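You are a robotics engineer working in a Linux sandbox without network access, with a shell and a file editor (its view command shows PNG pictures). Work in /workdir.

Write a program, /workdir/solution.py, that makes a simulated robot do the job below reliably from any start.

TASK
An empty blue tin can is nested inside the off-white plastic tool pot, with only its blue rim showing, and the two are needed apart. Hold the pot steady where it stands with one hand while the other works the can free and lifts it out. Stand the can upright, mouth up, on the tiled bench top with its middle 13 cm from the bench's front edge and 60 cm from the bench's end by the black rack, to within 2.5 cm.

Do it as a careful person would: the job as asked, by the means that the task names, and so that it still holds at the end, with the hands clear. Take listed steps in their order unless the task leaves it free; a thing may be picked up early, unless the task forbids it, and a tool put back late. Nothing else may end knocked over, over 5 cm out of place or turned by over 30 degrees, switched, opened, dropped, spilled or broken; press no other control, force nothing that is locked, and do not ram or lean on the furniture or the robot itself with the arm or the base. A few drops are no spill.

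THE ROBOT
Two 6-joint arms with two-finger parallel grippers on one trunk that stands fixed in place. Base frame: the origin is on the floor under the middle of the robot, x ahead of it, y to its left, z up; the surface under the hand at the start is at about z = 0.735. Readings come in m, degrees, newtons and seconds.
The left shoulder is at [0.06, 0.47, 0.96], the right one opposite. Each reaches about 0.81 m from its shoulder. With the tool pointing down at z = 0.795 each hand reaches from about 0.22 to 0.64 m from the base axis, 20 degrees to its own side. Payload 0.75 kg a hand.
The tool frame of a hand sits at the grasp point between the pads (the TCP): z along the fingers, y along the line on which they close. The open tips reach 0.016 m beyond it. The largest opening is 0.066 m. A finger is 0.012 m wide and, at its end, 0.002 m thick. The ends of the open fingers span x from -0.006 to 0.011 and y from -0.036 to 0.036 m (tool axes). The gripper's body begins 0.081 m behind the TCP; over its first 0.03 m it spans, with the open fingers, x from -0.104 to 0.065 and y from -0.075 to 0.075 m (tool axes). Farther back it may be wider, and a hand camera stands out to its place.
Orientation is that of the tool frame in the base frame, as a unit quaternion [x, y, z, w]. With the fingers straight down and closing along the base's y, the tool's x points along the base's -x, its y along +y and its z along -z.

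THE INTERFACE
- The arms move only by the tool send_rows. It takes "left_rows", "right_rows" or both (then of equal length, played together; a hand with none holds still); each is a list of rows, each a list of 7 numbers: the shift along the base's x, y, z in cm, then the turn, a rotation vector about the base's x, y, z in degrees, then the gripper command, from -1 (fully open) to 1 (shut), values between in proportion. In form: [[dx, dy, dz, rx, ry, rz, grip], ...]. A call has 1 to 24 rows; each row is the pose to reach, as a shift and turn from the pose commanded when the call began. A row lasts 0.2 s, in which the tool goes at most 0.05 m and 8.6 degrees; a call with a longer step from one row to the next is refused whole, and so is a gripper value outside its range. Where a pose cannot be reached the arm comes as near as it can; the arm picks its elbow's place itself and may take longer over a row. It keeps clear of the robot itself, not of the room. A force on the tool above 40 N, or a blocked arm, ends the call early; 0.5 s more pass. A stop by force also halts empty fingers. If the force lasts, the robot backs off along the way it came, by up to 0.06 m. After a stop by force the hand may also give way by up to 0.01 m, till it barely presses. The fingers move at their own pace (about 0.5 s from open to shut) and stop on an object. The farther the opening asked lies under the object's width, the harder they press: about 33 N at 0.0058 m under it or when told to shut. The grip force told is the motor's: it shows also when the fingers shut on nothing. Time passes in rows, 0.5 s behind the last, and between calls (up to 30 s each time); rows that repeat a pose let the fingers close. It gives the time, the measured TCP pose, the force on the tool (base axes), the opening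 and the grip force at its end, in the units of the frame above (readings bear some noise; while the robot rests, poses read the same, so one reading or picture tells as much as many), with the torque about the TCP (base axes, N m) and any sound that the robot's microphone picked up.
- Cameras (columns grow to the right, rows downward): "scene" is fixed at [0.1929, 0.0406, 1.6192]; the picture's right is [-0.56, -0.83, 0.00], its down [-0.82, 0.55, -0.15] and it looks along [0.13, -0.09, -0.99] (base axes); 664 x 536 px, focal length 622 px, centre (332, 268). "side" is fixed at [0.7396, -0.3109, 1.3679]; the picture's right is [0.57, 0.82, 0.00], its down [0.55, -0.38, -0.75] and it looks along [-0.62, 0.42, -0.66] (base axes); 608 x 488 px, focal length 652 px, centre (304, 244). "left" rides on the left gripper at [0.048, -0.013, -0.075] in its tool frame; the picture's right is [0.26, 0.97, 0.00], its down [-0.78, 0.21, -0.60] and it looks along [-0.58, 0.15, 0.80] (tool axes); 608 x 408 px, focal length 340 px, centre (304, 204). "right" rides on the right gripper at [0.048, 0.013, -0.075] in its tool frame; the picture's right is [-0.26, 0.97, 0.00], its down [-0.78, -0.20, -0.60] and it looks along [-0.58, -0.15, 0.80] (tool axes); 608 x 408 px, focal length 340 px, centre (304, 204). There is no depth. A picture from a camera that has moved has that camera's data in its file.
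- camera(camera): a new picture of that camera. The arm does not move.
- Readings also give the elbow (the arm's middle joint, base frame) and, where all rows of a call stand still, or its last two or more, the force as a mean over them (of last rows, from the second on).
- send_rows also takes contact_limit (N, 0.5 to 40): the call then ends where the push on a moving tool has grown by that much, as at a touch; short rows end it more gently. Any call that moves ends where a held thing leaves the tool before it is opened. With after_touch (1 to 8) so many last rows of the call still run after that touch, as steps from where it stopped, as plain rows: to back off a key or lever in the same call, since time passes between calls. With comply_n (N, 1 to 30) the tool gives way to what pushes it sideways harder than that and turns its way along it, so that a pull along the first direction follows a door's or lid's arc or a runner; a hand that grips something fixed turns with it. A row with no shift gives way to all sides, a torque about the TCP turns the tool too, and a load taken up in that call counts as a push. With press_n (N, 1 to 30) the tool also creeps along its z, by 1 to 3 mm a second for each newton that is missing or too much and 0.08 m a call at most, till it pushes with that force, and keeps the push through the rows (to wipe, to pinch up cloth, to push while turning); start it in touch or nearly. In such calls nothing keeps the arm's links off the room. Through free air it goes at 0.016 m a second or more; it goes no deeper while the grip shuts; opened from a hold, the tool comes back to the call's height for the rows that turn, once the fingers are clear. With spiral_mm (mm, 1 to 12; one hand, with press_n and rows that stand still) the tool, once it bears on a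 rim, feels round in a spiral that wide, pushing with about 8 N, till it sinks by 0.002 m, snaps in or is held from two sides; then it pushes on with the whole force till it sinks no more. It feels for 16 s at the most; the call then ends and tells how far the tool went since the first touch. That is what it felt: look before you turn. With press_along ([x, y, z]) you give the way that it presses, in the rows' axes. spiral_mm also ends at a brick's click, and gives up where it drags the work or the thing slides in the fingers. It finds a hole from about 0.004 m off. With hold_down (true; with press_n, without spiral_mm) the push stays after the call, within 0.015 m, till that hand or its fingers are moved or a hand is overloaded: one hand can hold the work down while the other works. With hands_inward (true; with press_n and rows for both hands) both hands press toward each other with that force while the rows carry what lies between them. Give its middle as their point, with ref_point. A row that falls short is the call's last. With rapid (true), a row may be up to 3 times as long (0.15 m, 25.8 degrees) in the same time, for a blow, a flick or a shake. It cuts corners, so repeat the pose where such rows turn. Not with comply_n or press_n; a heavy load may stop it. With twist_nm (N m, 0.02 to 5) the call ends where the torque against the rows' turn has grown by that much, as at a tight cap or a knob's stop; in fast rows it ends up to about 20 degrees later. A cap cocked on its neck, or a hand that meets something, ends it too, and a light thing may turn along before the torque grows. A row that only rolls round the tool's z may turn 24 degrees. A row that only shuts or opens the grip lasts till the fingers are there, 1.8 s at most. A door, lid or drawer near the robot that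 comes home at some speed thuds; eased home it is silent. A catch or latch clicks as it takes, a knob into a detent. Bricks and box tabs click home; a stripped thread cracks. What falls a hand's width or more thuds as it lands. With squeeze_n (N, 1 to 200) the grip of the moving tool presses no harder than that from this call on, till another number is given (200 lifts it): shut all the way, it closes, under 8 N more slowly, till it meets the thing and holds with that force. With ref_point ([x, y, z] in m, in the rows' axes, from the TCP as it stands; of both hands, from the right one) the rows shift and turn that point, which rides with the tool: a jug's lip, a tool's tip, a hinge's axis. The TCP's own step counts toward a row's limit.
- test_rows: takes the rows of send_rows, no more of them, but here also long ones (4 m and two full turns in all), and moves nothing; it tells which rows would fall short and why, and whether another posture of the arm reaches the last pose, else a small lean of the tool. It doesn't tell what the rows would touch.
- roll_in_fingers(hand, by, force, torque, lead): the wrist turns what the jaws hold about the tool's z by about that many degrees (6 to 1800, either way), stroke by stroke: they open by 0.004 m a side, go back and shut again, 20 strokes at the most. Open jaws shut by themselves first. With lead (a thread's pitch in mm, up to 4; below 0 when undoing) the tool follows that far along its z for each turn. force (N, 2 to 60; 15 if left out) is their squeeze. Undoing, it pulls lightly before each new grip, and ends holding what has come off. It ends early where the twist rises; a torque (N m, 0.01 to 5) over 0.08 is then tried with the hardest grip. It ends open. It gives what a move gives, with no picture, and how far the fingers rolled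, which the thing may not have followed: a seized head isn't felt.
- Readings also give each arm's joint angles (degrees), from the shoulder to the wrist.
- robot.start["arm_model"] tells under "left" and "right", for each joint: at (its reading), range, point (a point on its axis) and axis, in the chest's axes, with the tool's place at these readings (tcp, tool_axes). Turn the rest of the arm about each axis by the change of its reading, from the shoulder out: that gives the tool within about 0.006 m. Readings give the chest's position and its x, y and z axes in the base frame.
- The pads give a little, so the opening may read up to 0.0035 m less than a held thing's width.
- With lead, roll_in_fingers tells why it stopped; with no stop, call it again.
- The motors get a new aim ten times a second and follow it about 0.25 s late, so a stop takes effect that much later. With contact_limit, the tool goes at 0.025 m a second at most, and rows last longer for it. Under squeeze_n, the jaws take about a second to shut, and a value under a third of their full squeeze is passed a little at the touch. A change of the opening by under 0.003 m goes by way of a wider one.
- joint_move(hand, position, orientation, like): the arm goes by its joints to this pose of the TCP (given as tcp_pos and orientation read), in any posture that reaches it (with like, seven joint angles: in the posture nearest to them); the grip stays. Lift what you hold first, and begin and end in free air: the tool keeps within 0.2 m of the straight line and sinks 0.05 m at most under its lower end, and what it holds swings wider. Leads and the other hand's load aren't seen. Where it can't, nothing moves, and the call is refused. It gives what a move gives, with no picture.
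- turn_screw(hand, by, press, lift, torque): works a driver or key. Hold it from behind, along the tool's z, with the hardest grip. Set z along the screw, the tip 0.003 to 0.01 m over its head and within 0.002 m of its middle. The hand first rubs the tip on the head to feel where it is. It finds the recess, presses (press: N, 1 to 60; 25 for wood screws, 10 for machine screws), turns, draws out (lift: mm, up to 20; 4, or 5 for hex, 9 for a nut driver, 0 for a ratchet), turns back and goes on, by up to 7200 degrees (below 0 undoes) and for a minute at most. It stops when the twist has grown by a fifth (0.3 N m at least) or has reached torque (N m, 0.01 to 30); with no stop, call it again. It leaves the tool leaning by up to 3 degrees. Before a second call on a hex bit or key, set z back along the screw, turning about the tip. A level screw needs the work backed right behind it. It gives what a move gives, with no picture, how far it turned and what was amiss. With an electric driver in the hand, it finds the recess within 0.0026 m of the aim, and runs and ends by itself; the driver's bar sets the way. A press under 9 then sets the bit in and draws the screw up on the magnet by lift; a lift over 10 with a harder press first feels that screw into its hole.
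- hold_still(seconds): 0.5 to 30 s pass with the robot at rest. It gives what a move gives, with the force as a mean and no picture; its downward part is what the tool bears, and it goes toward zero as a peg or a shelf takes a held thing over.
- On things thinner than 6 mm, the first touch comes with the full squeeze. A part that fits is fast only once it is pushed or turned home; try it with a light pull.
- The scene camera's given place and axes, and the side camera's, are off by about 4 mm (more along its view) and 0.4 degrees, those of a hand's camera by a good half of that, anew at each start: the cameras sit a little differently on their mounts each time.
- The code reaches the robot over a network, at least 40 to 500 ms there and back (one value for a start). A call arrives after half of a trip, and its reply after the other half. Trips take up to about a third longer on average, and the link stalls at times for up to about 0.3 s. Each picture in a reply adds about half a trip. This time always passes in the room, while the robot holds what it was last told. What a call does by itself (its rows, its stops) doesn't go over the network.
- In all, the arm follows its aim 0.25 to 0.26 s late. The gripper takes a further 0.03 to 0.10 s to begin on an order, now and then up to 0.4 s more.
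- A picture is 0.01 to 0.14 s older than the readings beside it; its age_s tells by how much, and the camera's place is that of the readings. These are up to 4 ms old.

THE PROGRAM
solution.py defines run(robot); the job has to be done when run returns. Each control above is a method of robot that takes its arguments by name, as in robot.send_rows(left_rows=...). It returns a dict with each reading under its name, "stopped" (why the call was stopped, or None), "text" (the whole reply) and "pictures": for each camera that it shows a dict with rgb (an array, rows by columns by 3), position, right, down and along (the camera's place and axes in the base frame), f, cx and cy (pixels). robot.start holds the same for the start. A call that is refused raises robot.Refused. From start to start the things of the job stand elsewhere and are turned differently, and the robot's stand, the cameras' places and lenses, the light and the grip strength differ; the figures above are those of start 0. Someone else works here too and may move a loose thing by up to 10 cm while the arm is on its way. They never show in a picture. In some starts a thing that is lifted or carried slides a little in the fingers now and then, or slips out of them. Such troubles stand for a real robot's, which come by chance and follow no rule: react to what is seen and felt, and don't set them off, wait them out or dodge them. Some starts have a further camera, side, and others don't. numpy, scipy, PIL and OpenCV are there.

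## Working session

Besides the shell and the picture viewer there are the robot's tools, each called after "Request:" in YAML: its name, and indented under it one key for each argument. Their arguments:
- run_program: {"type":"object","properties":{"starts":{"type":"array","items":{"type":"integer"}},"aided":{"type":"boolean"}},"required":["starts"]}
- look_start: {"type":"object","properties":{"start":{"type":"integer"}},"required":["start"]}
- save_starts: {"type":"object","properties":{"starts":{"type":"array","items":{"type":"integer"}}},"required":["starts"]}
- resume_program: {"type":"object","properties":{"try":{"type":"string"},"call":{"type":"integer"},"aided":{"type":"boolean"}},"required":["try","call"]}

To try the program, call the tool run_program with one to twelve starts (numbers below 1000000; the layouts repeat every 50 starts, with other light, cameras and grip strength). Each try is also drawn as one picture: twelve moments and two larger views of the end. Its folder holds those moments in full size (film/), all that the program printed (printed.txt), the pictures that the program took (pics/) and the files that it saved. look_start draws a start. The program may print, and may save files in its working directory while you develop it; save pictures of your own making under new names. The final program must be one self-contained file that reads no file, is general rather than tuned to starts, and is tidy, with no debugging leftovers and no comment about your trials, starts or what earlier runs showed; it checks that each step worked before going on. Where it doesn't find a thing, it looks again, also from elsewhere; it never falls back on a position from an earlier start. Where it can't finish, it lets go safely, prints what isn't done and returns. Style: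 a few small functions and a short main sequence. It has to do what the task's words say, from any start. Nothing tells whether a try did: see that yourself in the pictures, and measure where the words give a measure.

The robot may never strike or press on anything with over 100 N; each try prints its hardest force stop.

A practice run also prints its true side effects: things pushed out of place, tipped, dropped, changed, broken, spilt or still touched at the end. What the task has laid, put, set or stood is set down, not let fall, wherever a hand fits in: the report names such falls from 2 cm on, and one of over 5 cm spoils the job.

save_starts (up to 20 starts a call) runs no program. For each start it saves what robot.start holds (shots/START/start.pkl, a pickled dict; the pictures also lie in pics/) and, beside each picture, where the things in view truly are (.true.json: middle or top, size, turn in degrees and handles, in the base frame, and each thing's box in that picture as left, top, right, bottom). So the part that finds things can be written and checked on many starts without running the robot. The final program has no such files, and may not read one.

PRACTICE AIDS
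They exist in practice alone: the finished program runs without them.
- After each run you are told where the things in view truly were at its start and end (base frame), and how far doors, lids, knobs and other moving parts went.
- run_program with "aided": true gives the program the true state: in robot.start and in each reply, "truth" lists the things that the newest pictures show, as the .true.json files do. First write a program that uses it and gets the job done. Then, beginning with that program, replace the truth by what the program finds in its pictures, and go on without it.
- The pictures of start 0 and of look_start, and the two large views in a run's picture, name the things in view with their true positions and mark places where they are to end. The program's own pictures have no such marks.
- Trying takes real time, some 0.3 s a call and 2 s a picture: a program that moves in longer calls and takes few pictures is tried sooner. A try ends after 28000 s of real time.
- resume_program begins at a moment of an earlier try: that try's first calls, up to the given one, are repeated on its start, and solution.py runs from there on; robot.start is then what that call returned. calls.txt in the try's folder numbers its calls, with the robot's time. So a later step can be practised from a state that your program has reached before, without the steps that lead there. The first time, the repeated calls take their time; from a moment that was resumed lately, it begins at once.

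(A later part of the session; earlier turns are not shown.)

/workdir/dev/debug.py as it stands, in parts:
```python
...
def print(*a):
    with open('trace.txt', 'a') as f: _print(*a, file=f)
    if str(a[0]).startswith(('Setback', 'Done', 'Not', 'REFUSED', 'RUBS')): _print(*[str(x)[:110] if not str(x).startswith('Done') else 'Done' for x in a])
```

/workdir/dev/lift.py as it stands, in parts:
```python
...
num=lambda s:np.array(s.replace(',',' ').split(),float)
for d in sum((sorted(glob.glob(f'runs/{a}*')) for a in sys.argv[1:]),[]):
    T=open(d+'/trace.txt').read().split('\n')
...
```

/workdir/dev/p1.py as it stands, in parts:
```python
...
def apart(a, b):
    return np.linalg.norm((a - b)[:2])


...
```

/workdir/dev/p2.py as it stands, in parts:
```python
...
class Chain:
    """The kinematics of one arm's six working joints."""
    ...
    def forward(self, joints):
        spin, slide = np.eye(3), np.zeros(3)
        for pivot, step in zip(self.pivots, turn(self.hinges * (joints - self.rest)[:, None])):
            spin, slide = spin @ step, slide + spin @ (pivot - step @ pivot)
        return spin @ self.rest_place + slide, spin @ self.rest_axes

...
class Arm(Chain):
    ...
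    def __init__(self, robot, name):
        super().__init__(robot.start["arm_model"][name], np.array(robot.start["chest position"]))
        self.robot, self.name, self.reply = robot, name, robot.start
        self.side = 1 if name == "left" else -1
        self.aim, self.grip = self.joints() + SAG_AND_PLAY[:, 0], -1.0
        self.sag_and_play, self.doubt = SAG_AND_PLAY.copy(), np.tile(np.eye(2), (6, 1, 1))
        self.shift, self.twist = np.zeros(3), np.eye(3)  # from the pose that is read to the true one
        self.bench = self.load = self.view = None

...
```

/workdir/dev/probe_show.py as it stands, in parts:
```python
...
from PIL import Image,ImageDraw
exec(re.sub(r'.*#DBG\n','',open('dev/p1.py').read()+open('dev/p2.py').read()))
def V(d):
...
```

Request:
run_program:
  starts: [361,367,376,383,384,379,362,369,396,356,355,398]
  aided: true

```text
start 361: the program ran to its end; ended at 146 s after 74 calls; force stops 0; side effects: none; picture: runs/028_start361/film.png
truly, at the start (base frame, m): white tool pot middle [0.537, -0.198, 0.798], turned -45.0 degrees; blue tool can middle [0.541, -0.202, 0.794], turned -45.0 degrees; tiled bench top top [0.778, -0.424, 0.735], turned -45.0 degrees; green carrier bag middle [0.545, 0.173, 0.762]; brown scrap board middle [0.545, 0.205, 0.746], turned -70.0 degrees; yellow scrap board middle [0.615, 0.16, 0.758], turned -13.0 degrees; key scrap board middle [0.615, 0.127, 0.746], turned -35.0 degrees
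truly, at the end (base frame, m): white tool pot middle [0.537, -0.198, 0.798], turned -46.0 degrees; blue tool can middle [0.32, 0.04, 0.79], turned -30.0 degrees
truly, parts that move: cooker milk key slides from 0 (shut) to 1 (open) mm: -0 at the start, -0 to -0 on the way, -0 at the end; cooker lock key slides from 0 (shut) to 1 (open) mm: -0 at the start, -0 to -0 on the way, -0 at the end; cooker boil key slides from 0 (shut) to 1 (open) mm: -0 at the start, -0 to -0 on the way, -0 at the end
Done

start 367: the program ran to its end; ended at 137 s after 68 calls; force stops 0; side effects: none; picture: runs/028_start367/film.png
truly, at the start (base frame, m): white tool pot middle [0.484, -0.074, 0.798], turned -45.0 degrees; blue tool can middle [0.487, -0.077, 0.794], turned -45.0 degrees; tiled bench top top [0.778, -0.354, 0.735], turned -45.0 degrees; green carrier bag middle [0.545, 0.244, 0.762]; brown scrap board middle [0.545, 0.276, 0.746], turned -70.0 degrees; yellow scrap board middle [0.615, 0.231, 0.758], turned -13.0 degrees; key scrap board middle [0.615, 0.198, 0.746], turned -35.0 degrees; stored circuit board middle [0.674, 0.401, 0.755], turned -48.0 degrees; stored circuit board middle [0.712, 0.43, 0.818], turned -42.0 degrees
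truly, at the end (base frame, m): white tool pot middle [0.485, -0.075, 0.798], turned -44.0 degrees; blue tool can middle [0.318, 0.107, 0.79], turned -38.0 degrees; brown scrap board middle [0.545, 0.276, 0.746], turned -70.0 degrees
REFUSED jump
Done

start 376: the program ran to its end; ended at 178 s after 88 calls; force stops 0; side effects: none; picture: runs/028_start376/film.png
truly, at the start (base frame, m): white tool pot middle [0.508, -0.169, 0.798], turned -45.0 degrees; blue tool can middle [0.512, -0.173, 0.794], turned -45.0 degrees; tiled bench top top [0.778, -0.424, 0.735], turned -45.0 degrees; green carrier bag middle [0.545, 0.173, 0.762]; brown scrap board middle [0.545, 0.205, 0.746], turned -70.0 degrees; key scrap board middle [0.615, 0.127, 0.746], turned -35.0 degrees; yellow scrap board middle [0.615, 0.16, 0.758], turned -13.0 degrees
truly, at the end (base frame, m): white tool pot middle [0.51, -0.172, 0.798], turned -44.0 degrees; blue tool can middle [0.324, 0.04, 0.79], turned -30.0 degrees; tiled bench top top [0.778, -0.424, 0.735], turned -45.0 degrees; white woven sack middle [0.585, 0.564, 0.846], turned -45.0 degrees
truly, parts that move: cooker milk key slides from 0 (shut) to 1 (open) mm: -0 at the start, -0 to -0 on the way, -0 at the end; long nose pliers handle turns from 0 (shut) to 32 (open) degrees: 0 at the start, 0 to 0 on the way, 0 at the end
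Done

start 383: the program ran to its end; ended at 125 s after 71 calls; force stops 0; side effects: none; picture: runs/028_start383/film.png
truly, at the start (base frame, m): white tool pot middle [0.526, 0.059, 0.798], turned -45.0 degrees; blue tool can middle [0.53, 0.056, 0.794], turned -45.0 degrees; tiled bench top top [0.813, -0.318, 0.735], turned -45.0 degrees; green carrier bag middle [0.581, 0.279, 0.762]; brown scrap board middle [0.58, 0.311, 0.746], turned -70.0 degrees; yellow scrap board middle [0.651, 0.266, 0.758], turned -13.0 degrees; key scrap board middle [0.651, 0.233, 0.746], turned -35.0 degrees
truly, at the end (base frame, m): white tool pot middle [0.527, 0.061, 0.798], turned -46.0 degrees; blue tool can middle [0.353, 0.136, 0.79], turned -35.0 degrees; tiled bench top top [0.813, -0.318, 0.735], turned -45.0 degrees; cooker less key middle [0.728, 0.432, 0.895], slid to -0.0 (shut 0.0, open 0.001); white woven sack middle [0.621, 0.67, 0.846], turned -45.0 degrees; brown scrap board middle [0.58, 0.311, 0.746], turned -70.0 degrees; green carrier bag middle [0.581, 0.279, 0.762]
truly, parts that move: cooker less key slides from 0 (shut) to 1 (open) mm: -0 at the start, -0 to -0 on the way, -0 at the end; long nose pliers handle turns from 0 (shut) to 32 (open) degrees: 0 at the start, 0 to 0 on the way, 0 at the end; cooker milk key slides from 0 (shut) to 1 (open) mm: -0 at the start, -0 to -0 on the way, -0 at the end; cooker rice key slides from 0 (shut) to 1 (open) mm: -0 at the start, -0 to -0 on the way, -0 at the end; cooker more key slides from 0 (shut) to 1 (open) mm: -0 at the start, -0 to -0 on the way, -0 at the end; cooker power key slides from 0 (shut) to 2 (open) mm: -0 at the start, -0 to -0 on the way, -0 at the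 end; cooker soup key slides from 0 (shut) to 1 (open) mm: -0 at the start, -0 to -0 on the way, -0 at the end
Done

start 384: the program ran to its end; ended at 141 s after 73 calls; force stops 0; side effects: none; picture: runs/028_start384/film.png
truly, at the start (base frame, m): white tool pot middle [0.536, -0.126, 0.798], turned -45.0 degrees; blue tool can middle [0.54, -0.129, 0.794], turned -45.0 degrees; tiled bench top top [0.778, -0.353, 0.735], turned -45.0 degrees; green carrier bag middle [0.545, 0.244, 0.762]; brown scrap board middle [0.545, 0.276, 0.746], turned -70.0 degrees; yellow scrap board middle [0.615, 0.231, 0.758], turned -13.0 degrees; key scrap board middle [0.615, 0.198, 0.746], turned -35.0 degrees; cooker more key middle [0.709, 0.38, 0.895], slid to -0.0 (shut 0.0, open 0.001); cooker rice key middle [0.726, 0.363, 0.895], slid to -0.0 (shut 0.0, open 0.001); cooker milk key middle [0.744, 0.346, 0.894], slid to -0.0 (shut 0.0, open 0.001); cooker lock key middle [0.761, 0.328, 0.894], slid to -0.0 (shut 0.0, open 0.001); cooker fry key middle [0.746, 0.367, 0.894], slid to -0.0 (shut 0.0, open 0.001); stored circuit board middle [0.674, 0.401, 0.755], turned -48.0 degrees; cooker boil key middle [0.763, 0.35, 0.894], slid to -0.0 (shut 0.0, open 0.001); stored circuit board middle [0.712, 0.43, 0.818], turned -42.0 degrees
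truly, at the end (base frame, m): white tool pot middle [0.539, -0.128, 0.798], turned -43.0 degrees; blue tool can middle [0.321, 0.108, 0.79], turned -30.0 degrees; tiled bench top top [0.778, -0.353, 0.735], turned -45.0 degrees; white woven sack middle [0.585, 0.635, 0.846], turned -45.0 degrees; cooker more key middle [0.709, 0.38, 0.895], slid to -0.0 (shut 0.0, open 0.001); brown scrap board middle [0.545, 0.276, 0.746], turned -70.0 degrees; cooker rice key middle [0.726, 0.363, 0.895], slid to -0.0 (shut 0.0, open 0.001)
truly, parts that move: cooker more key slides from 0 (shut) to 1 (open) mm: -0 at the start, -0 to -0 on the way, -0 at the end; cooker rice key slides from 0 (shut) to 1 (open) mm: -0 at the start, -0 to -0 on the way, -0 at the end; cooker milk key slides from 0 (shut) to 1 (open) mm: -0 at the start, -0 to -0 on the way, -0 at the end; cooker lock key slides from 0 (shut) to 1 (open) mm: -0 at the start, -0 to -0 on the way, -0 at the end; cooker fry key slides from 0 (shut) to 1 (open) mm: -0 at the start, -0 to -0 on the way, -0 at the end; cooker boil key slides from 0 (shut) to 1 (open) mm: -0 at the start, -0 to -0 on the way, -0 at the end; long nose pliers handle turns from 0 (shut) to 32 (open) degrees: 0 at the start, 0 to 0 on the way, 0 at the end; red clip jaw turns from 0 (shut) to 28 (open) degrees: -0 at the start, -0 to -0 on the way, -0 at the end
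Done

start 379: the program ran to its end; ended at 133 s after 74 calls; force stops 0; side effects: none; picture: runs/028_start379/film.png
truly, at the start (base frame, m): white tool pot middle [0.57, -0.038, 0.798], turned -45.0 degrees; blue tool can middle [0.573, -0.041, 0.794], turned -45.0 degrees; tiled bench top top [0.884, -0.389, 0.735], turned -45.0 degrees; green carrier bag middle [0.651, 0.209, 0.762]; brown scrap board middle [0.651, 0.241, 0.746], turned -70.0 degrees
truly, at the end (base frame, m): white tool pot middle [0.573, -0.041, 0.798], turned -44.0 degrees; blue tool can middle [0.422, 0.071, 0.79], turned -46.0 degrees
Done

start 362: the program ran to its end; ended at 118 s after 65 calls; force stops 0; side effects: none; picture: runs/028_start362/film.png
truly, at the start (base frame, m): white tool pot middle [0.41, -0.071, 0.798], turned -45.0 degrees; blue tool can middle [0.414, -0.074, 0.794], turned -45.0 degrees; tiled bench top top [0.778, -0.424, 0.735], turned -45.0 degrees; green carrier bag middle [0.545, 0.173, 0.762]; brown scrap board middle [0.545, 0.205, 0.746], turned -70.0 degrees; yellow scrap board middle [0.615, 0.16, 0.758], turned -13.0 degrees; key scrap board middle [0.615, 0.127, 0.746], turned -35.0 degrees; cooker less key middle [0.692, 0.326, 0.895], slid to -0.0 (shut 0.0, open 0.001); cooker more key middle [0.709, 0.309, 0.895], slid to -0.0 (shut 0.0, open 0.001)
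truly, at the end (base frame, m): white tool pot middle [0.411, -0.074, 0.798], turned -45.0 degrees; blue tool can middle [0.314, 0.035, 0.79], turned -46.0 degrees; tiled bench top top [0.778, -0.424, 0.735], turned -45.0 degrees; cooker less key middle [0.692, 0.326, 0.895], slid to -0.0 (shut 0.0, open 0.001)
truly, parts that move: cooker less key slides from 0 (shut) to 1 (open) mm: -0 at the start, -0 to -0 on the way, -0 at the end; cooker more key slides from 0 (shut) to 1 (open) mm: -0 at the start, -0 to -0 on the way, -0 at the end; cooker rice key slides from 0 (shut) to 1 (open) mm: -0 at the start, -0 to -0 on the way, -0 at the end; cooker soup key slides from 0 (shut) to 1 (open) mm: -0 at the start, -0 to -0 on the way, -0 at the end; cooker milk key slides from 0 (shut) to 1 (open) mm: -0 at the start, -0 to -0 on the way, -0 at the end; cooker fry key slides from 0 (shut) to 1 (open) mm: -0 at the start, -0 to -0 on the way, -0 at the end
Done

start 369: the program ran to its end; ended at 236 s after 144 calls; force stops 0; side effects: tool can tipped; tool can was dropped, not set down; picture: runs/028_start369/film.png
truly, at the start (base frame, m): white tool pot middle [0.414, -0.052, 0.798], turned -45.0 degrees; blue tool can middle [0.418, -0.056, 0.794], turned -45.0 degrees; tiled bench top top [0.813, -0.318, 0.735], turned -45.0 degrees; green carrier bag middle [0.581, 0.279, 0.762]; brown scrap board middle [0.58, 0.311, 0.746], turned -70.0 degrees; key scrap board middle [0.651, 0.233, 0.746], turned -35.0 degrees; yellow scrap board middle [0.651, 0.266, 0.758], turned -13.0 degrees
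truly, at the end (base frame, m): white tool pot middle [0.416, -0.058, 0.798], turned -43.0 degrees; blue tool can middle [0.751, 0.075, 0.769], turned -71.0 degrees; white woven sack middle [0.621, 0.67, 0.846], turned -45.0 degrees
RUBS 0.015965082035223843
Setback: the can slipped off the fingers
Setback: the can is not to be seen standing
Setback: the can is not to be seen standing
Setback: the can is not to be seen standing
Setback: the can is not to be seen standing
Setback: the can is not to be seen standing
Setback: the can is not to be seen standing
Setback: the can is not to be seen standing
Not done: the can has not been stood at its place outside the pot.

start 396: the program ran to its end; ended at 153 s after 74 calls; force stops 0; side effects: none; picture: runs/028_start396/film.png
truly, at the start (base frame, m): white tool pot middle [0.312, -0.08, 0.798], turned -90.0 degrees; blue tool can middle [0.312, -0.085, 0.794], turned -90.0 degrees; tiled bench top top [0.4, -0.55, 0.735], turned -90.0 degrees; green carrier bag middle [0.658, 0.037, 0.762]; brown scrap board middle [0.68, 0.06, 0.746], turned -115.0 degrees; key scrap board middle [0.675, -0.045, 0.746], turned -80.0 degrees; yellow scrap board middle [0.698, -0.022, 0.758], turned -58.0 degrees
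truly, at the end (base frame, m): white tool pot middle [0.315, -0.085, 0.798], turned -88.0 degrees; blue tool can middle [0.4, 0.097, 0.79], turned -102.0 degrees; tiled bench top top [0.4, -0.55, 0.735], turned -90.0 degrees; power strip switch middle [0.599, -0.63, 0.765], turned to 12.0 degrees (shut -12.0, open 12.0)
truly, parts that move: power strip switch turns from -12 (shut) to 12 (open) degrees: 12 at the start, 12 to 12 on the way, 12 at the end
Done

start 356: the program ran to its end; ended at 211 s after 117 calls; force stops 0; side effects: none; picture: runs/028_start356/film.png
truly, at the start (base frame, m): white tool pot middle [0.602, -0.192, 0.798], turned -45.0 degrees; blue tool can middle [0.606, -0.196, 0.794], turned -45.0 degrees; tiled bench top top [0.813, -0.389, 0.735], turned -45.0 degrees; green carrier bag middle [0.581, 0.209, 0.762]; brown scrap board middle [0.58, 0.24, 0.746], turned -70.0 degrees; key scrap board middle [0.651, 0.163, 0.746], turned -35.0 degrees; yellow scrap board middle [0.651, 0.195, 0.758], turned -13.0 degrees
truly, at the end (base frame, m): white tool pot middle [0.603, -0.193, 0.798], turned -44.0 degrees; blue tool can middle [0.355, 0.069, 0.79], turned -32.0 degrees; white woven sack middle [0.621, 0.6, 0.846], turned -45.0 degrees
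Done

start 355: the program ran to its end; ended at 126 s after 66 calls; force stops 0; side effects: none; picture: runs/028_start355/film.png
truly, at the start (base frame, m): white tool pot middle [0.474, -0.064, 0.798], turned -45.0 degrees; blue tool can middle [0.477, -0.067, 0.794], turned -45.0 degrees; tiled bench top top [0.778, -0.424, 0.735], turned -45.0 degrees; green carrier bag middle [0.545, 0.173, 0.762]; brown scrap board middle [0.545, 0.205, 0.746], turned -70.0 degrees; yellow scrap board middle [0.615, 0.16, 0.758], turned -13.0 degrees; key scrap board middle [0.615, 0.127, 0.746], turned -35.0 degrees; cooker less key middle [0.692, 0.326, 0.895], slid to -0.0 (shut 0.0, open 0.001)
truly, at the end (base frame, m): white tool pot middle [0.477, -0.067, 0.798], turned -44.0 degrees; blue tool can middle [0.323, 0.038, 0.79], turned -43.0 degrees; tiled bench top top [0.778, -0.424, 0.735], turned -45.0 degrees; white woven sack middle [0.585, 0.564, 0.846], turned -45.0 degrees; cooker less key middle [0.692, 0.326, 0.895], slid to -0.0 (shut 0.0, open 0.001); cooker timer key middle [0.711, 0.331, 0.895], slid to -0.0 (shut 0.0, open 0.001)
truly, parts that move: cooker less key slides from 0 (shut) to 1 (open) mm: -0 at the start, -0 to -0 on the way, -0 at the end; cooker timer key slides from 0 (shut) to 1 (open) mm: -0 at the start, -0 to -0 on the way, -0 at the end; cooker soup key slides from 0 (shut) to 1 (open) mm: -0 at the start, -0 to -0 on the way, -0 at the end; long nose pliers handle turns from 0 (shut) to 32 (open) degrees: 0 at the start, 0 to 0 on the way, 0 at the end; cooker power key slides from 0 (shut) to 2 (open) mm: -0 at the start, -0 to -0 on the way, -0 at the end
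Done

start 398: the program ran to its end; ended at 118 s after 65 calls; force stops 0; side effects: none; picture: runs/028_start398/film.png
truly, at the start (base frame, m): white tool pot middle [0.312, -0.08, 0.798], turned -90.0 degrees; blue tool can middle [0.312, -0.085, 0.794], turned -90.0 degrees; key scrap board middle [0.675, -0.045, 0.746], turned -80.0 degrees; yellow scrap board middle [0.698, -0.022, 0.758], turned -58.0 degrees; green carrier bag middle [0.658, 0.037, 0.762]; black clip lead middle [0.719, -0.408, 0.752]; red clip lead middle [0.717, -0.422, 0.75]; long nose pliers middle [0.829, -0.231, 0.785], turned -98.0 degrees; long nose pliers handle middle [0.815, -0.21, 0.785], turned to 0.0 degrees (shut 0.0, open 32.0); brown scrap board middle [0.68, 0.06, 0.746], turned -115.0 degrees; black multimeter lead middle [0.803, -0.344, 0.776]; crocodile clip middle [0.77, -0.438, 0.782], turned -40.0 degrees; red clip jaw middle [0.769, -0.437, 0.787], turned to -0.0 degrees (shut 0.0, open 28.0); solder spool middle [0.835, -0.274, 0.79], turned -70.0 degrees; crocodile clip middle [0.784, -0.422, 0.782], turned 10.0 degrees; black clip jaw middle [0.784, -0.422, 0.787], turned to -0.0 degrees (shut 0.0, open 28.0)
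truly, at the end (base frame, m): white tool pot middle [0.313, -0.084, 0.798], turned -89.0 degrees; blue tool can middle [0.403, 0.096, 0.79], turned -105.0 degrees; tiled bench top top [0.4, -0.55, 0.735], turned -90.0 degrees; soldering gun plug middle [0.568, -0.625, 0.773], turned -99.0 degrees; power strip switch middle [0.599, -0.63, 0.765], turned to 12.0 degrees (shut -12.0, open 12.0)
truly, parts that move: long nose pliers handle turns from 0 (shut) to 32 (open) degrees: 0 at the start, 0 to 0 on the way, 0 at the end; red clip jaw turns from 0 (shut) to 28 (open) degrees: -0 at the start, -0 to -0 on the way, -0 at the end; black clip jaw turns from 0 (shut) to 28 (open) degrees: -0 at the start, -0 to -0 on the way, -0 at the end; power strip switch turns from -12 (shut) to 12 (open) degrees: 12 at the start, 12 to 12 on the way, 12 at the end
Done
```

View /workdir/runs/028_start369/film.png

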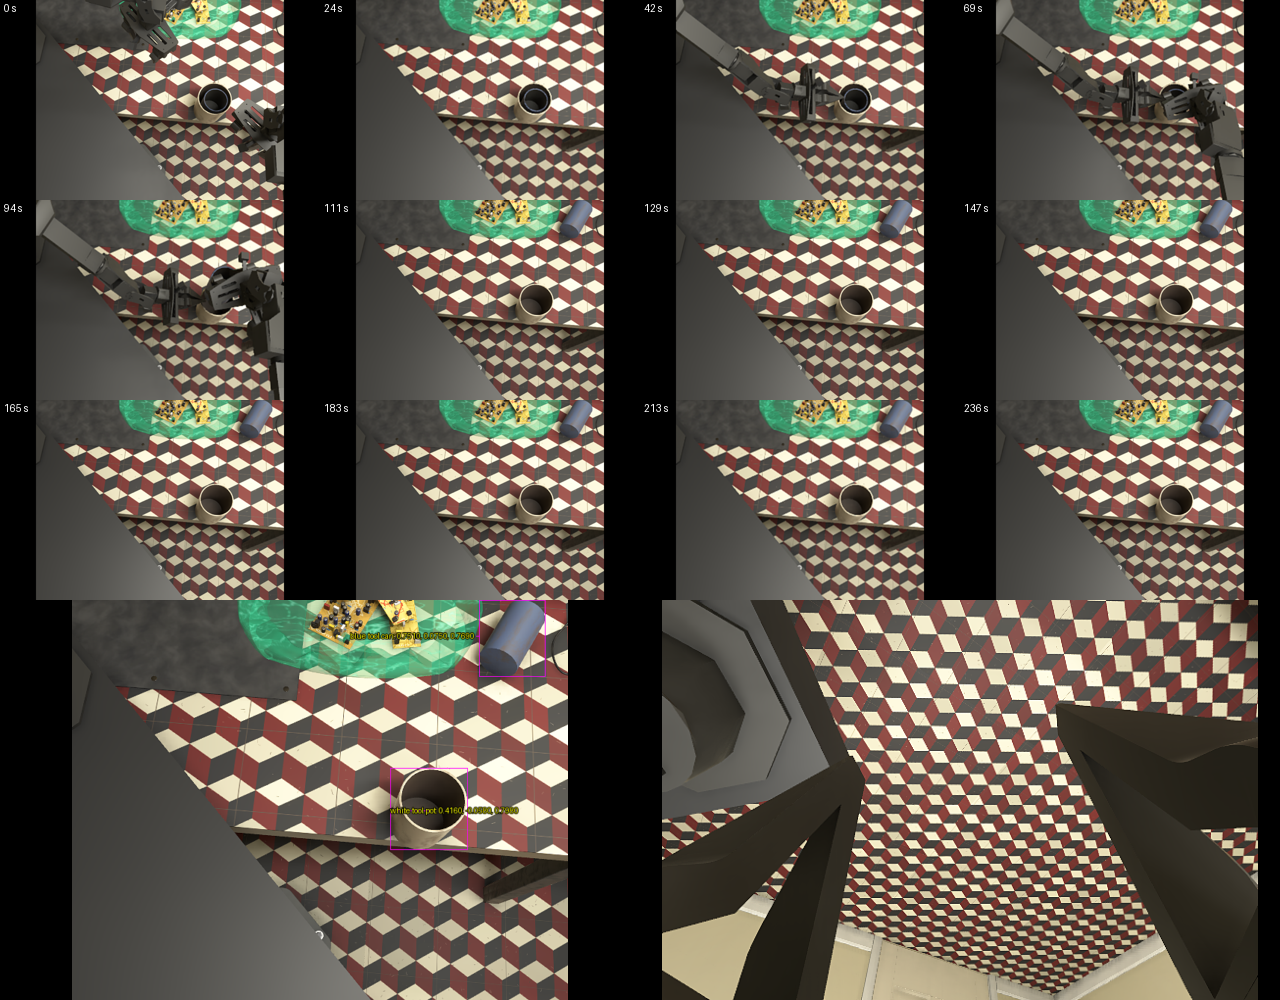

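```bash
cd /workdir; grep -n "PRESS" runs/028_*/trace.txt | awk -F'[/: ]' '{a[$2]=a[$2]" "$NF} END{for(k in a) print k,a[k]}' | sort; awk '/set_gap 0.0 /{f=1} f{print}' runs/028_start369/trace.txt | head -50 | cut -c1-260
```

```text
028_start355  1.0
028_start356  1.5
028_start361  3.0 1.5
028_start362  0.5
028_start367  0.0
028_start369  4.0 -1.0
028_start376  -2.5 -7.5 3.0 0.5
028_start379  3.0 0.5
028_start383  -2.5 1.5
028_start384  3.0 0.5
028_start396  3.0 1.0
028_start398  1.5
 25 t42 L set_gap 0.0 at [ 0.367  -0.0154  0.8928] F [-3.3  6.4  6.2] gap 0.0 | pot [0.414, -0.052, 0.798] y-45.0 t0; can [0.418, -0.056, 0.794] y-45.0 t0;
 26 t44 L move [ 0.3695 -0.0119  0.8781] err [ 2.7  3.9 -1.4] [0.1 0.2 0.3] F [ 1.  -2.1  6. ] gap 0.0 | pot [0.414, -0.052, 0.798] y-45.0 t0; can [0.418, -0.056, 0.794] y-45.0 t0;
 27 t45 L move [ 0.3695 -0.0119  0.8781] err [ 0.3  2.8 -1.8] [-0.   0.4  0.4] F [-4.5  9.8  7.1] gap 0.0 | pot [0.414, -0.052, 0.798] y-45.0 t0; can [0.418, -0.056, 0.794] y-45.0 t0;
 28 t46 L move [ 0.3695 -0.0119  0.8781] err [ 0.3 -0.1  0.6] [-0.3  0.3  0.5] F [-4.5 13.1  5.6] gap 0.0 | pot [0.414, -0.052, 0.798] y-45.0 t0; can [0.418, -0.056, 0.794] y-45.0 t0;
 29 t48 L move [ 0.3695 -0.0119  0.8701] err [-0.2 -0.1  1.1] [ 0.6 -0.3  0.1] F [-0.5  2.1  7.1] gap 0.0 | pot [0.414, -0.052, 0.798] y-45.0 t0; can [0.418, -0.056, 0.794] y-45.0 t0;
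 30 t50 L move [ 0.3695 -0.0119  0.8661] err [-0.1 -1.4  5.1] [-0.  -0.4 -0.1] F [-1.4  1.4  9.1] gap 0.0 | pot [0.414, -0.053, 0.798] y-45.0 t0; can [0.418, -0.056, 0.794] y-45.0 t0;
 31 t52 L move [ 0.3695 -0.0119  0.8621] err [ 0.3 -2.2  8.7] [-0.3 -0.8 -0.1] F [-6.6 12.8 12.5] gap 0.0 | pot [0.415, -0.054, 0.798] y-44.0 t0; can [0.418, -0.057, 0.794] y-44.0 t0;
 32 t52 L look True q 1.00 15199 twist [-1.8 -0.6  3.1] shift [14.8 22.2  4.3]
     mouth 0.0435 [ 0.4099 -0.0439  0.8577] score 0.87
 32 t52 L find pot [ 0.4099 -0.0439  0.8577] score 0.87 moved [ 1.2  1.8 -2. ]
PRESS 4.0
 33 t55 L move [ 0.3701 -0.0111  0.8795] err [-0.6  0.7 -7.8] [0.9 0.4 0. ] F [ -0.4  -1.1 -10.8] gap 0.0 | pot [0.415, -0.054, 0.798] y-44.0 t0; can [0.419, -0.057, 0.794] y-44.0 t0;
 34 t57 L move [ 0.3731 -0.0138  0.8755] err [-0.9 -0.3 -2.5] [ 0.7 -0.  -0.2] F [-6.1 10.7  5.9] gap 0.0 | pot [0.415, -0.054, 0.798] y-44.0 t0; can [0.419, -0.057, 0.794] y-44.0 t0;
 35 t58 L move [ 0.3731 -0.0138  0.8675] err [ 0.4 -0.6  0.8] [ 0.2 -0.1 -0.2] F [-0.9  0.6  6.2] gap 0.0 | pot [0.415, -0.054, 0.798] y-44.0 t0; can [0.419, -0.057, 0.794] y-44.0 t0;
 36 t60 L move [ 0.3731 -0.0138  0.8635] err [ 0.7 -0.9  4.7] [ 0.  -0.3 -0.3] F [-3.   4.5  9.2] gap 0.0 | pot [0.415, -0.054, 0.798] y-44.0 t0; can [0.419, -0.057, 0.794] y-44.0 t0;
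 37 t61 L move [ 0.3731 -0.0138  0.8595] err [ 1.  -1.5  8.6] [-0.4 -0.8  0.1] F [-5.6 13.3 12.6] gap 0.0 | pot [0.415, -0.054, 0.798] y-44.0 t0; can [0.419, -0.057, 0.794] y-44.0 t0;
 38 t61 L look True q 1.00 15034 twist [-1.9 -0.6  2.9] shift [14.6 22.7  3.8]
     mouth 0.0435 [ 0.4099 -0.0438  0.8573] score 0.83
 38 t61 L find pot [ 0.4099 -0.0438  0.8573] score 0.83 moved [-0.1  0.2 -0.4]
PRESS -1.0
 39 t65 R jump [ 0.4078 -0.0663  0.9697] err [-1.4 -4.4  8.1] q [ 44.   16.5   0.   89.8  18.9  45.5 143.5] lean 32
 40 t65 R look True q 0.99 17139 twist [-0.1 -1.4  2.4] shift [0.6 8.3 9.8]
     mouth 0.031 [ 0.4158 -0.0494  0.8464] score 0.95
 40 t65 R find can [ 0.4158 -0.0494  0.8464] score 0.95 moved [ 0.9 -2.6  4.2]
 41 t69 R move [ 0.419  -0.0407  0.9069] err [ 1.2 -1.6  0.3] [-0.   0.5 -0.6] F [ -9.7 -11.2   2.1] gap 0.066 | pot [0.415, -0.054, 0.798] y-44.0 t0; can [0.419, -0.058, 0.794] y-44.0 t0;
 42 t69 R look True q 0.99 20259 twist [-0.4 -1.2  1.9] shift [1.5 8.1 9.3]
     mouth 0.031 [ 0.4163 -0.0487  0.8487] score 0.95
 42 t69 R find can [ 0.4163 -0.0487  0.8487] score 0.95 moved [0.6 0.8 2.3]
 43 t72 R set_gap 0.005 at [ 0.4219 -0.0408  0.9077] F [-7.3 -8.7 -0.1] gap 0.0044 | pot [0.415, -0.055, 0.798] y-44.0 t0; can [0.419, -0.058, 0.794] y-44.0 t0;
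 44 t74 R move [ 0.4195 -0.0399  0.8732] err [-1.4  1.4 -0.1] [-0.1 -0.2  0.1] F [3.7 2.5 6.5] gap 0.0044 | pot [0.415, -0.055, 0.798] y-44.0 t0; can [0.419, -0.058, 0.794] y-44.0 t0;
 45 t76 R move [ 0.4195 -0.0399  0.8462] err [1.1 0.3 1.7] [ 0.2 -0.3  0. ] F [4.  2.8 6.7] gap 0.0041 | pot [0.416, -0.055, 0.798] y-44.0 t0; can [0.419, -0.058, 0.794] y-44.0 t0;
 46 t82 R set_gap 0.066 at [ 0.4195 -0.0365  0.8502] F [0.8 3.5 6.8] gap 0.0245 | pot [0.417, -0.058, 0.798] y-43.0 t0; can [0.417, -0.056, 0.794] y-47.0 t0;
 47 t82 R look True q 1.00 18847 twist [ 0.1 -2.2  1.4] shift [-0.8  4.3  8.3]
     mouth 0.031 None score 0.51
     held None
     drift 2.8
 48 t85 R move [ 0.4157 -0.0372  0.8644] err [ 0.7 -3.3 -3.4] [-0.4  0.2 -0.3] F [  2.6   0.8 -11.9] gap 0.0393 | pot [0.417, -0.059, 0.798] y-42.0 t0; can [0.417, -0.052, 0.799] y-46.0 t1;
RUBS 0.015965082035223843
 49 t87 R move [ 0.4153 -0.0466  0.8769] err [-1.3 -1.8 -4.8] [-0.5  0.6 -0.2] F [ 12.3  12.2 -11.8] gap 0.0393 | pot [0.417, -0.059, 0.798] y-42.0 t0; can [0.414, -0.06, 0.81] y-46.0 t1;
     drift 4.6
 50 t89 R move [ 0.4148 -0.0471  0.9039] err [ 1.7 -1.7  1.4] [ 0.2 -0.4 -0. ] F [  0.6  -0.1 -12.4] gap 0.0394 | pot [0.417, -0.059, 0.798] y-42.0 t0; can [0.418, -0.059, 0.843] y-46.0 t0;
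     drift 4.7
 51 t90 R move [ 0.4143 -0.0476  0.934 ] err [ 1.3 -3.1 -0.9] [-0.5 -0.1  0.4] F [  1.8  -2.9 -14.2] gap 0.0394 | pot [0.417, -0.059, 0.798] y-42.0 t0; can [0.417, -0.061, 0.871] y-45.0 t0;
     drift 4.9
 52 t94 R move [ 0.4134 -0.0486  1.009 ] err [-3.6  5.5  4.9] [0.6 0.2 0.1] F [  0.6  -0.1 -12.2] gap 0.0397 | pot [0.417, -0.059, 0.798] y-42.0 t0; can [0.414, -0.05, 0.95] y-46.0 t4;
 53 t96 L move [ 0.3739 -0.0147  0.8796] err [ 0.7 -0.4 -2.4] [0.2 0.2 0. ] F [ 3.6 -9.8 -9.8] gap 0.0 | pot [0.417, -0.059, 0.798] y-42.0 t0; can [0.414, -0.05, 0.951] y-46.0 t4;
 54 t98 L move [0.3324 0.0211 0.952 ] err [ 1.  -1.4  6.7] [-0.6 -0.5  0.5] F [  6.1 -13.3  -6.1] gap 0.0 | pot [0.417, -0.059, 0.798] y-42.0 t0; can [0.414, -0.049, 0.952] y-46.0 t4;
 55 t100 L set_gap 0.066 at [0.333  0.0195 0.9588] F [  4.9 -14.5  -6.8] gap 0.066 | pot [0.417, -0.059, 0.798] y-42.0 t0; can [0.414, -0.049, 0.953] y-46.0 t4;
 56 t103 L jump [0.3401 0.4702 1.09  ] err [-0.5 -0.3 -2.2] q [  0.2 -14.8   0.  100.6  -0.1  94.4  89.5] lean 0
 57 t106 R move [0.374  0.0645 1.0093] err [ 1.5 -1.  -2.9] [0.8 0.3 1.7] F [-11.9 -19.   -5.1] gap 0.0656 | pot [0.416, -0.058, 0.798] y-43.0 t0; can [0.751, 0.075, 0.769] y-71.0 t90;
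```

```bash
cd /workdir; python3 - <<'EOF'
import pickle,numpy as np
L=pickle.load(open('runs/028_start369/log.pkl','rb'))
for i in range(44,58):
    n,a,r=L[i]
    if n=='camera': print(i+1,n); continue
    print(i+1,n,r['clock'],r['stopped'],'gap',r['right_finger_gap'],'gf',r['right_gripper_force'],r['right_tcp_pos'],r['right_joint angles'])
print(L[56][2]['text'][:900]); print(np.round(L[56][1]['right_rows'],2))
print(L[45][2]['text'][:400])
EOF
for d in runs/028_* runs/026_*; do echo -n "$d "; awk '/set_gap 0.0 /{f=1} f&&/set_gap 0.066/&&!g{g=1;n=0} g&&/gap 0.0/&&n<6{match($0,/\] gap [0-9.]+/); printf "%s ",substr($0,RSTART+6,RLENGTH-6); n++} END{print ""}' $d/trace.txt; done; ls runs/028_start369/film runs/028_start369/pics | head -60; cat runs/028_start369/printed.txt | tail -5
```

```text
45 send_rows 75.8 None gap 0.0041 gf 0.1 [0.4191, -0.0477, 0.8386] [44.9, 32.4, 0.0, 92.9, 28.8, 27.9, 134.5]
46 send_rows 81.5 None gap 0.0245 gf 0.0 [0.418, -0.0446, 0.8409] [45.2, 32.3, 0.0, 93.0, 30.0, 27.5, 136.0]
47 camera
48 send_rows 84.7 None gap 0.0393 gf 0.1 [0.4172, -0.0448, 0.8527] [45.3, 31.7, 0.0, 90.5, 25.4, 32.3, 138.9]
49 send_rows 86.6 None gap 0.0393 gf 0.0 [0.4147, -0.0526, 0.8638] [44.7, 29.5, 0.0, 91.8, 25.2, 33.7, 138.9]
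50 send_rows 88.6 None gap 0.0394 gf 0.0 [0.4173, -0.053, 0.897] [44.5, 26.3, 0.0, 90.5, 23.1, 36.8, 141.0]
51 send_rows 90.5 None gap 0.0394 gf 0.1 [0.4164, -0.055, 0.9248] [44.4, 24.0, 0.0, 88.1, 20.7, 41.8, 143.6]
52 send_rows 93.6 None gap 0.0397 gf 0.0 [0.4106, -0.0473, 1.0056] [45.3, 19.7, 0.0, 79.2, 17.4, 53.5, 150.3]
53 send_rows 95.7 None gap 0.0398 gf 0.0 [0.4106, -0.047, 1.007] [45.3, 19.7, 0.0, 79.1, 17.4, 53.6, 150.3]
54 send_rows 98.2 None gap 0.0398 gf 0.1 [0.4105, -0.0467, 1.0084] [45.4, 19.6, 0.0, 79.0, 17.3, 53.6, 150.3]
55 send_rows 99.5 None gap 0.0398 gf 0.0 [0.4105, -0.0466, 1.0091] [45.4, 19.5, 0.0, 79.0, 17.3, 53.6, 150.3]
56 joint_move 102.6 None gap 0.0655 gf 0.1 [0.4101, -0.0463, 1.0117] [45.4, 19.3, 0.0, 78.9, 17.3, 53.7, 150.3]
57 send_rows 106.1 None gap 0.0656 gf 0.0 [0.3762, 0.0592, 0.9981] [57.1, 33.1, 0.0, 58.9, 7.5, 57.1, 170.4]
58 send_rows 107.2 None gap 0.0097 gf 0.0 [0.3765, 0.0604, 0.999] [57.1, 33.5, 0.0, 58.0, 7.5, 57.7, 170.4]
clock: 106.1
left_tcp_pos: [0.3395, 0.4697, 1.0893]
left_orientation: [-0.705, 0.709, 0.001, 0.001]
left_wrist_force: [3.3, -0.5, -5.4]
left_mean force: [3.21, -0.23, -5.63]
left_torque: [0.06, -0.3, -0.04]
left_finger_gap: 0.066
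left_gripper_force: 0.1
left_joint angles: [0.1, -14.9, 0.0, 100.3, -0.1, 94.6, 89.8]
left_elbow: [0.0402, 0.4701, 1.265]
right_tcp_pos: [0.3762, 0.0592, 0.9981]
right_orientation: [0.815, 0.511, 0.218, -0.164]
right_wrist_force: [-11.9, -19.0, -5.1]
right_mean force: [-12.24, -18.75, -4.56]
right_torque: [-0.21, 0.03, -0.01]
right_finger_gap: 0.0656
right_gripper_force: 0.0
right_joint angles: [57.1, 33.1, 0.0, 58.9, 7.5, 57.1, 170.4]
right_elbow: [0.176, -0.2909, 1.1789]
right joints allow a turn about the tool's z of: [0.0, -340.0]
chest position: [0.0001, 0.0002, 0.96]
chest axes: [[1.0, 0.0, 0.0], [0.0, 1.0, 0.0], [0.0, 0.0, 1.0]]
[[ 0.11  0.12 -1.22 -0.91  0.9   0.   -1.  ]
 [ 0.2   0.22 -2.44 -1.81  1.8   0.   -1.  ]
 [-0.18  1.29 -2.49 -1.89  1.87 -0.53 -1.  ]
 [-0.53  2.37 -2.52 -1.91  1.86 -1.09 -1.  ]
 [-0.87  3.48 -2.54 -1.84  1.79 -1.68 -1.  ]
 [-1.27  4.53 -2.6  -2.    1.92 -2.19 -1.  ]
 [-1.64  5.6  -2.64 -2.05  1.95 -2.74 -1.  ]
 [-2.01  6.68 -2.68 -2.1   1.98 -3.29 -1.  ]
 [-2.38  7.75 -2.72 -2.15  2.01 -3.84 -1.  ]
 [-2.74  8.82 -2.76 -2.21  2.04 -4.38 -1.  ]
 [-3.12  9.9  -2.8  -1.94  2.23 -3.93 -1.  ]
 [-3.39 10.91 -2.86 -1.75  2.1  -3.12 -1.  ]
 [-3.39 10.91 -2.86 -1.75  2.1  -3.12 -1.  ]
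 [-3.39 10.91 -2.86 -1.75  2.1  -3.12 -1.  ]]
clock: 81.5
left_tcp_pos: [0.3583, -0.04, 0.8634]
left_orientation: [0.783, -0.321, 0.498, 0.192]
left_wrist_force: [-3.2, 4.6, 8.8]
left_mean force: [-2.84, 5.11, 9.55]
left_torque: [-0.05, -0.04, -0.01]
left_finger_gap: 0.0
left_gripper_force: 18.1
left_joint angles: [66.6, 34.8, 0.0, 103.2, -132.8, 29.0, -34.2]
left_elbow: [0.148, 0.2679, 1.1719]
right_tcp_pos: [0.418, -0.0446, 0.8409]
right_or
runs/028_start355 0.0326 0.0329 0.0337 0.0344 0.0352 0.0 
runs/028_start356 0.0355 0.0374 0.0374 0.0374 0.0374 0.0 
runs/028_start361 0.0319 0.0323 0.0325 0.0325 0.0327 0.0 
runs/028_start362 0.0342 0.0363 0.0365 0.0365 0.0367 0.0 
runs/028_start367 0.0366 0.037 0.037 0.037 0.037 0.0 
runs/028_start369 0.0245 0.0393 0.0393 0.0394 0.0394 0.0397 
runs/028_start376 0.0329 0.035 0.0357 0.0357 0.0359 0.0 
runs/028_start379 0.0369 0.0396 0.0396 0.0396 0.0398 0.0 
runs/028_start383 0.0324 0.0332 0.0332 0.0334 0.0336 0.0 
runs/028_start384 0.0338 0.0355 0.0356 0.0358 0.0358 0.0 
runs/028_start396 0.0348 0.0348 0.0348 0.0352 0.0352 0.0 
runs/028_start398 0.0333 0.0343 0.0343 0.0347 0.0353 0.0 
runs/026_start129 0.0304 0.0398 0.0398 0.0398 0.0398 0.0 
runs/026_start309 0.0348 0.036 0.036 0.036 0.036 0.0 
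runs/026_start311 0.0301 0.0316 0.0319 0.0322 0.0332 0.0 
runs/026_start317 0.0279 0.0284 0.0291 0.0301 0.0308 0.0 
runs/026_start326 0.0299 0.0307 0.0314 0.0314 0.0314 0.0 
runs/026_start333 0.0279 0.029 0.029 0.0293 0.0293 0.0295 
runs/026_start334 0.0344 0.0374 0.0374 0.0374 0.0376 0.0 
runs/026_start335 0.0341 0.0369 0.04 0.04 0.04 0.0 
runs/026_start338 0.0321 0.0392 0.0394 0.0394 0.0394 0.0394 
runs/026_start339 0.0351 0.0371 0.0374 0.0374 0.0374 0.0 
runs/026_start344 0.0362 0.0396 0.0396 0.0396 0.0398 0.0 
runs/026_start349 0.0344 0.0345 0.0345 0.0347 0.0347 0.0 
runs/028_start369/film:
00_0s.png
01_24s.png
02_42s.png
03_69s.png
04_94s.png
05_111s.png
06_129s.png
07_147s.png
08_165s.png
09_183s.png
10_213s.png
11_236s.png

runs/028_start369/pics:
000_left.json
000_left.png
000_right.json
000_right.png
000_scene.json
000_scene.png
000_side.json
000_side.png
003_scene.json
003_scene.png
005_left.json
005_left.png
008_left.json
008_left.png
010_left.json
010_left.png
013_left.json
013_left.png
015_left.json
015_left.png
018_left.json
018_left.png
020_scene.json
020_scene.png
021_scene.json
021_scene.png
023_left.json
023_left.png
026_left.json
026_left.png
028_left.json
028_left.png
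038_left.json
038_left.png
046_left.json
046_left.png
048_right.json
048_right.png
051_right.json
051_right.png
058_right.json
058_right.png
076_scene.json
076_scene.png
077_scene.json
Setback: the can is not to be seen standing
Setback: the can is not to be seen standing
Setback: the can is not to be seen standing
Setback: the can is not to be seen standing
Not done: the can has not been stood at its place outside the pot.
```

```bash
cd /workdir; cat > dev/sweep.py <<'EOF'
import pickle,sys,glob,re,numpy as np
exec(re.sub(r'.*#DBG\n','',open('dev/p1.py').read()+open('dev/p2.py').read()))
S=pickle.load(open(sorted(glob.glob('shots/*/start.pkl'))[0],'rb'))
for d in sum((sorted(glob.glob(f'runs/{a}*')) for a in sys.argv[1:]),[]):
    L=pickle.load(open(d+'/log.pkl','rb')); can=None; prev=None; out=[]
    for i,(n,a,r) in enumerate(L):
        if n=='joint_move' and can is not None and can['centre'][2]>0.9 and prev is not None:
            h=a['hand']; C=Chain(S['arm_model'][h],np.array(S['chest position']))
            q0=np.radians(prev[h+'_joint angles'])[C.real]; q1=np.radians(r[h+'_joint angles'])[C.real]
            c=np.array(can['centre']); best=[]
            for s in np.linspace(0,1,101):
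                p,A=C.forward(q0+s*(q1-q0))
                pts=[p+A@v for v in ([0,.036,.016],[0,-.036,.016],[0.065,.075,-.081],[0.065,-.075,-.081],[-.104,.075,-.081],[-.104,-.075,-.081])]
                best.append(min(np.hypot(max(apart(x,c)-0.033,0),max(abs(x[2]-c[2])-0.055,0)) for x in pts))
            o='right' if h=='left' else 'left'
            print(d[5:],h,'q0',np.degrees(q0).round(),'clear at start %.3f min %.3f at s=%.2f'%(best[0],min(best),np.argmin(best)/100),'dur %.1f'%(r['clock']-prev['clock']),'gap',prev[o+'_finger_gap'],r[o+'_finger_gap'])
            break
        for t in r.get('truth',[]):
            if t['name']=='blue tool can': can=t
        if n!='camera': prev=r
EOF
python3 dev/sweep.py 028 026; python3 - <<'EOF'
import pickle
L=pickle.load(open('/workdir/runs/028_start369/log.pkl','rb'))
print(L[55][1]); print(L[55][2]['text'])
EOF
sed -n 52,60p runs/028_start369/calls.txt | cut -c1-200
```

```text
028_start355 left q0 [  64.   22.  105. -117.   26.  -52.] clear at start 0.058 min 0.040 at s=0.07 dur 3.2 gap 0.0355 0.0355
028_start356 left q0 [ 58.  44.  65. -74.  22. -98.] clear at start 0.073 min 0.065 at s=0.03 dur 3.2 gap 0.0377 0.0377
028_start361 left q0 [ 59.  44.  66. -82.  14. -87.] clear at start 0.064 min 0.060 at s=0.02 dur 3.2 gap 0.0329 0.0331
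028_start362 left q0 [  71.   18.  114. -119.   28.  -44.] clear at start 0.077 min 0.052 at s=0.07 dur 3.2 gap 0.0367 0.037
028_start369 left q0 [  70.   16.  114. -115.   27.  -51.] clear at start 0.053 min 0.030 at s=0.08 dur 3.1 gap 0.0398 0.0655
028_start376 left q0 [ 65.  40.  73. -84.  21. -91.] clear at start 0.067 min 0.058 at s=0.07 dur 3.4 gap 0.0359 0.0361
028_start379 left q0 [ 35.  28.  94. 104.  22.  68.] clear at start 0.068 min 0.068 at s=0.00 dur 2.9 gap 0.0398 0.0398
028_start383 right q0 [  60.   26.   97. -106.   22.  -64.] clear at start 0.069 min 0.053 at s=0.07 dur 3.6 gap 0.0336 0.0338
028_start384 left q0 [ 62.  36.  79. -89.  21. -85.] clear at start 0.058 min 0.048 at s=0.07 dur 3.1 gap 0.0359 0.0359
028_start396 left q0 [ 51.  12. 121. 119.  31.  48.] clear at start 0.063 min 0.063 at s=0.00 dur 3.4 gap 0.0352 0.0352
028_start398 left q0 [ 54.  12. 122. 120.  31.  39.] clear at start 0.058 min 0.058 at s=0.00 dur 3.2 gap 0.0353 0.0353
026_start129 left q0 [  54.   28.   95. -105.   22.  -60.] clear at start 0.062 min 0.053 at s=0.04 dur 3.4 gap 0.0398 0.0398
026_start309 left q0 [ 57.  45.  67. -88.  15. -87.] clear at start 0.069 min 0.060 at s=0.05 dur 3.6 gap 0.0362 0.0365
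026_start311 left q0 [ 60.  45.  64. -72.  17. -97.] clear at start 0.072 min 0.066 at s=0.03 dur 3.3 gap 0.0335 0.0335
026_start317 left q0 [  65.   24.  102. -111.   24.  -53.] clear at start 0.070 min 0.050 at s=0.07 dur 3.0 gap 0.0308 0.0309
026_start326 left q0 [ 64.  40.  75. -87.  18. -87.] clear at start 0.061 min 0.051 at s=0.06 dur 3.1 gap 0.0315 0.0317
026_start333 right q0 [  60.   26.   99. -108.   24.  -61.] clear at start 0.075 min 0.058 at s=0.07 dur 2.9 gap 0.0297 0.0297
026_start335 right q0 [  56.   24.  100. -106.   25.  -63.] clear at start 0.072 min 0.057 at s=0.05 dur 2.9 gap 0.04 0.04
026_start338 left q0 [  58.   15.  116. -119.   28.  -48.] clear at start 0.067 min 0.054 at s=0.05 dur 3.2 gap 0.0394 0.0394
026_start339 right q0 [  60.   22.  106. -117.   24.  -49.] clear at start 0.078 min 0.058 at s=0.07 dur 3.3 gap 0.0374 0.0374
026_start344 left q0 [ 52.  45.  66. -94.  10. -78.] clear at start 0.074 min 0.066 at s=0.05 dur 3.0 gap 0.0398 0.0398
026_start349 left q0 [ 61.  34.  84. -95.  23. -77.] clear at start 0.077 min 0.062 at s=0.05 dur 2.9 gap 0.0348 0.0349
{'hand': 'left', 'position': [0.3372056118069783, 0.4701990796063367, 1.0994796025431932], 'like': [-0.01870911851278445, -16.346546527653253, 0.0, 99.7416155170827, 0.043913199746710714, 94.78580306581432, 89.93671226716228], 'orientation': [-0.7070170855695781, 0.7070180993331616, -0.011226743240803886, 0.011234240705474888]}
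clock: 102.6
left_tcp_pos: [0.3396, 0.4699, 1.0878]
left_orientation: [-0.703, 0.711, 0.002, 0.001]
left_wrist_force: [3.7, -1.8, -7.6]
left_torque: [0.1, -0.39, 0.0]
left_finger_gap: 0.066
left_gripper_force: 0.1
left_joint angles: [0.2, -14.8, 0.0, 100.6, -0.1, 94.4, 89.5]
left_elbow: [0.0409, 0.4699, 1.2653]
right_tcp_pos: [0.4101, -0.0463, 1.0117]
right_orientation: [0.795, 0.539, 0.218, -0.17]
right_wrist_force: [2.0, 2.5, -5.5]
right_torque: [0.03, -0.17, -0.04]
right_finger_gap: 0.0655
right_gripper_force: 0.1
right_joint angles: [45.4, 19.3, 0.0, 78.9, 17.3, 53.7, 150.3]
right_elbow: [0.1691, -0.3589, 1.2231]
chest position: [0.0001, 0.0002, 0.96]
chest axes: [[1.0, 0.0, 0.0], [0.0, 1.0, 0.0], [0.0, 0.0, 1.0]]
52 93.6 s send_rows
53 95.7 s send_rows
54 98.2 s send_rows
55 99.5 s send_rows
56 102.6 s joint_move
57 106.1 s send_rows
58 107.2 s send_rows
59 108.5 s send_rows
60 110.5 s joint_move
```

```bash
cd /workdir; cat > solution.py <<'EOF'
import numpy as np
def show(tag,r):
    print(tag,r['clock'],'gap',r['right_finger_gap'],[ (t['centre'],t.get('tilt')) for t in r.get('truth',[]) if 'can' in t['name']])
def run(robot):
    for i in range(3): show('still',robot.hold_still(seconds=3))
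    show('jump',robot.joint_move(**{'hand': 'left', 'position': [0.3372056118069783, 0.4701990796063367, 1.0994796025431932], 'like': [-0.01870911851278445, -16.346546527653253, 0.0, 99.7416155170827, 0.043913199746710714, 94.78580306581432, 89.93671226716228], 'orientation': [-0.7070170855695781, 0.7070180993331616, -0.011226743240803886, 0.011234240705474888]}))
    show('still',robot.hold_still(seconds=3))
EOF
```

```text
(no output)
```

Request:
resume_program:
  try: "028_start369"
  call: 55
  aided: true

```text
start 369: the program ran to its end; ended at 117 s after 5 calls; force stops 0; side effects: tool can is still touched; picture: runs/029_start369/film.png
truly, at the start (base frame, m): white tool pot middle [0.414, -0.052, 0.798], turned -45.0 degrees; blue tool can middle [0.418, -0.056, 0.794], turned -45.0 degrees; tiled bench top top [0.813, -0.318, 0.735], turned -45.0 degrees; green carrier bag middle [0.581, 0.279, 0.762]; brown scrap board middle [0.58, 0.311, 0.746], turned -70.0 degrees; key scrap board middle [0.651, 0.233, 0.746], turned -35.0 degrees; yellow scrap board middle [0.651, 0.266, 0.758], turned -13.0 degrees
truly, at the end (base frame, m): white tool pot middle [0.417, -0.059, 0.798], turned -42.0 degrees; blue tool can middle [0.414, -0.039, 0.955], turned -50.0 degrees; white woven sack middle [0.621, 0.67, 0.846], turned -45.0 degrees; brown scrap board middle [0.58, 0.311, 0.746], turned -70.0 degrees; green carrier bag middle [0.581, 0.279, 0.762]
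still 103.1 gap 0.0478 [([0.414, -0.04, 0.951], 8)]
still 106.7 gap 0.0478 [([0.414, -0.039, 0.953], 8)]
still 110.4 gap 0.0478 [([0.414, -0.039, 0.954], 8)]
jump 113.5 gap 0.0479 [([0.414, -0.039, 0.954], 8)]
still 117.1 gap 0.0479 [([0.414, -0.039, 0.955], 8)]
```

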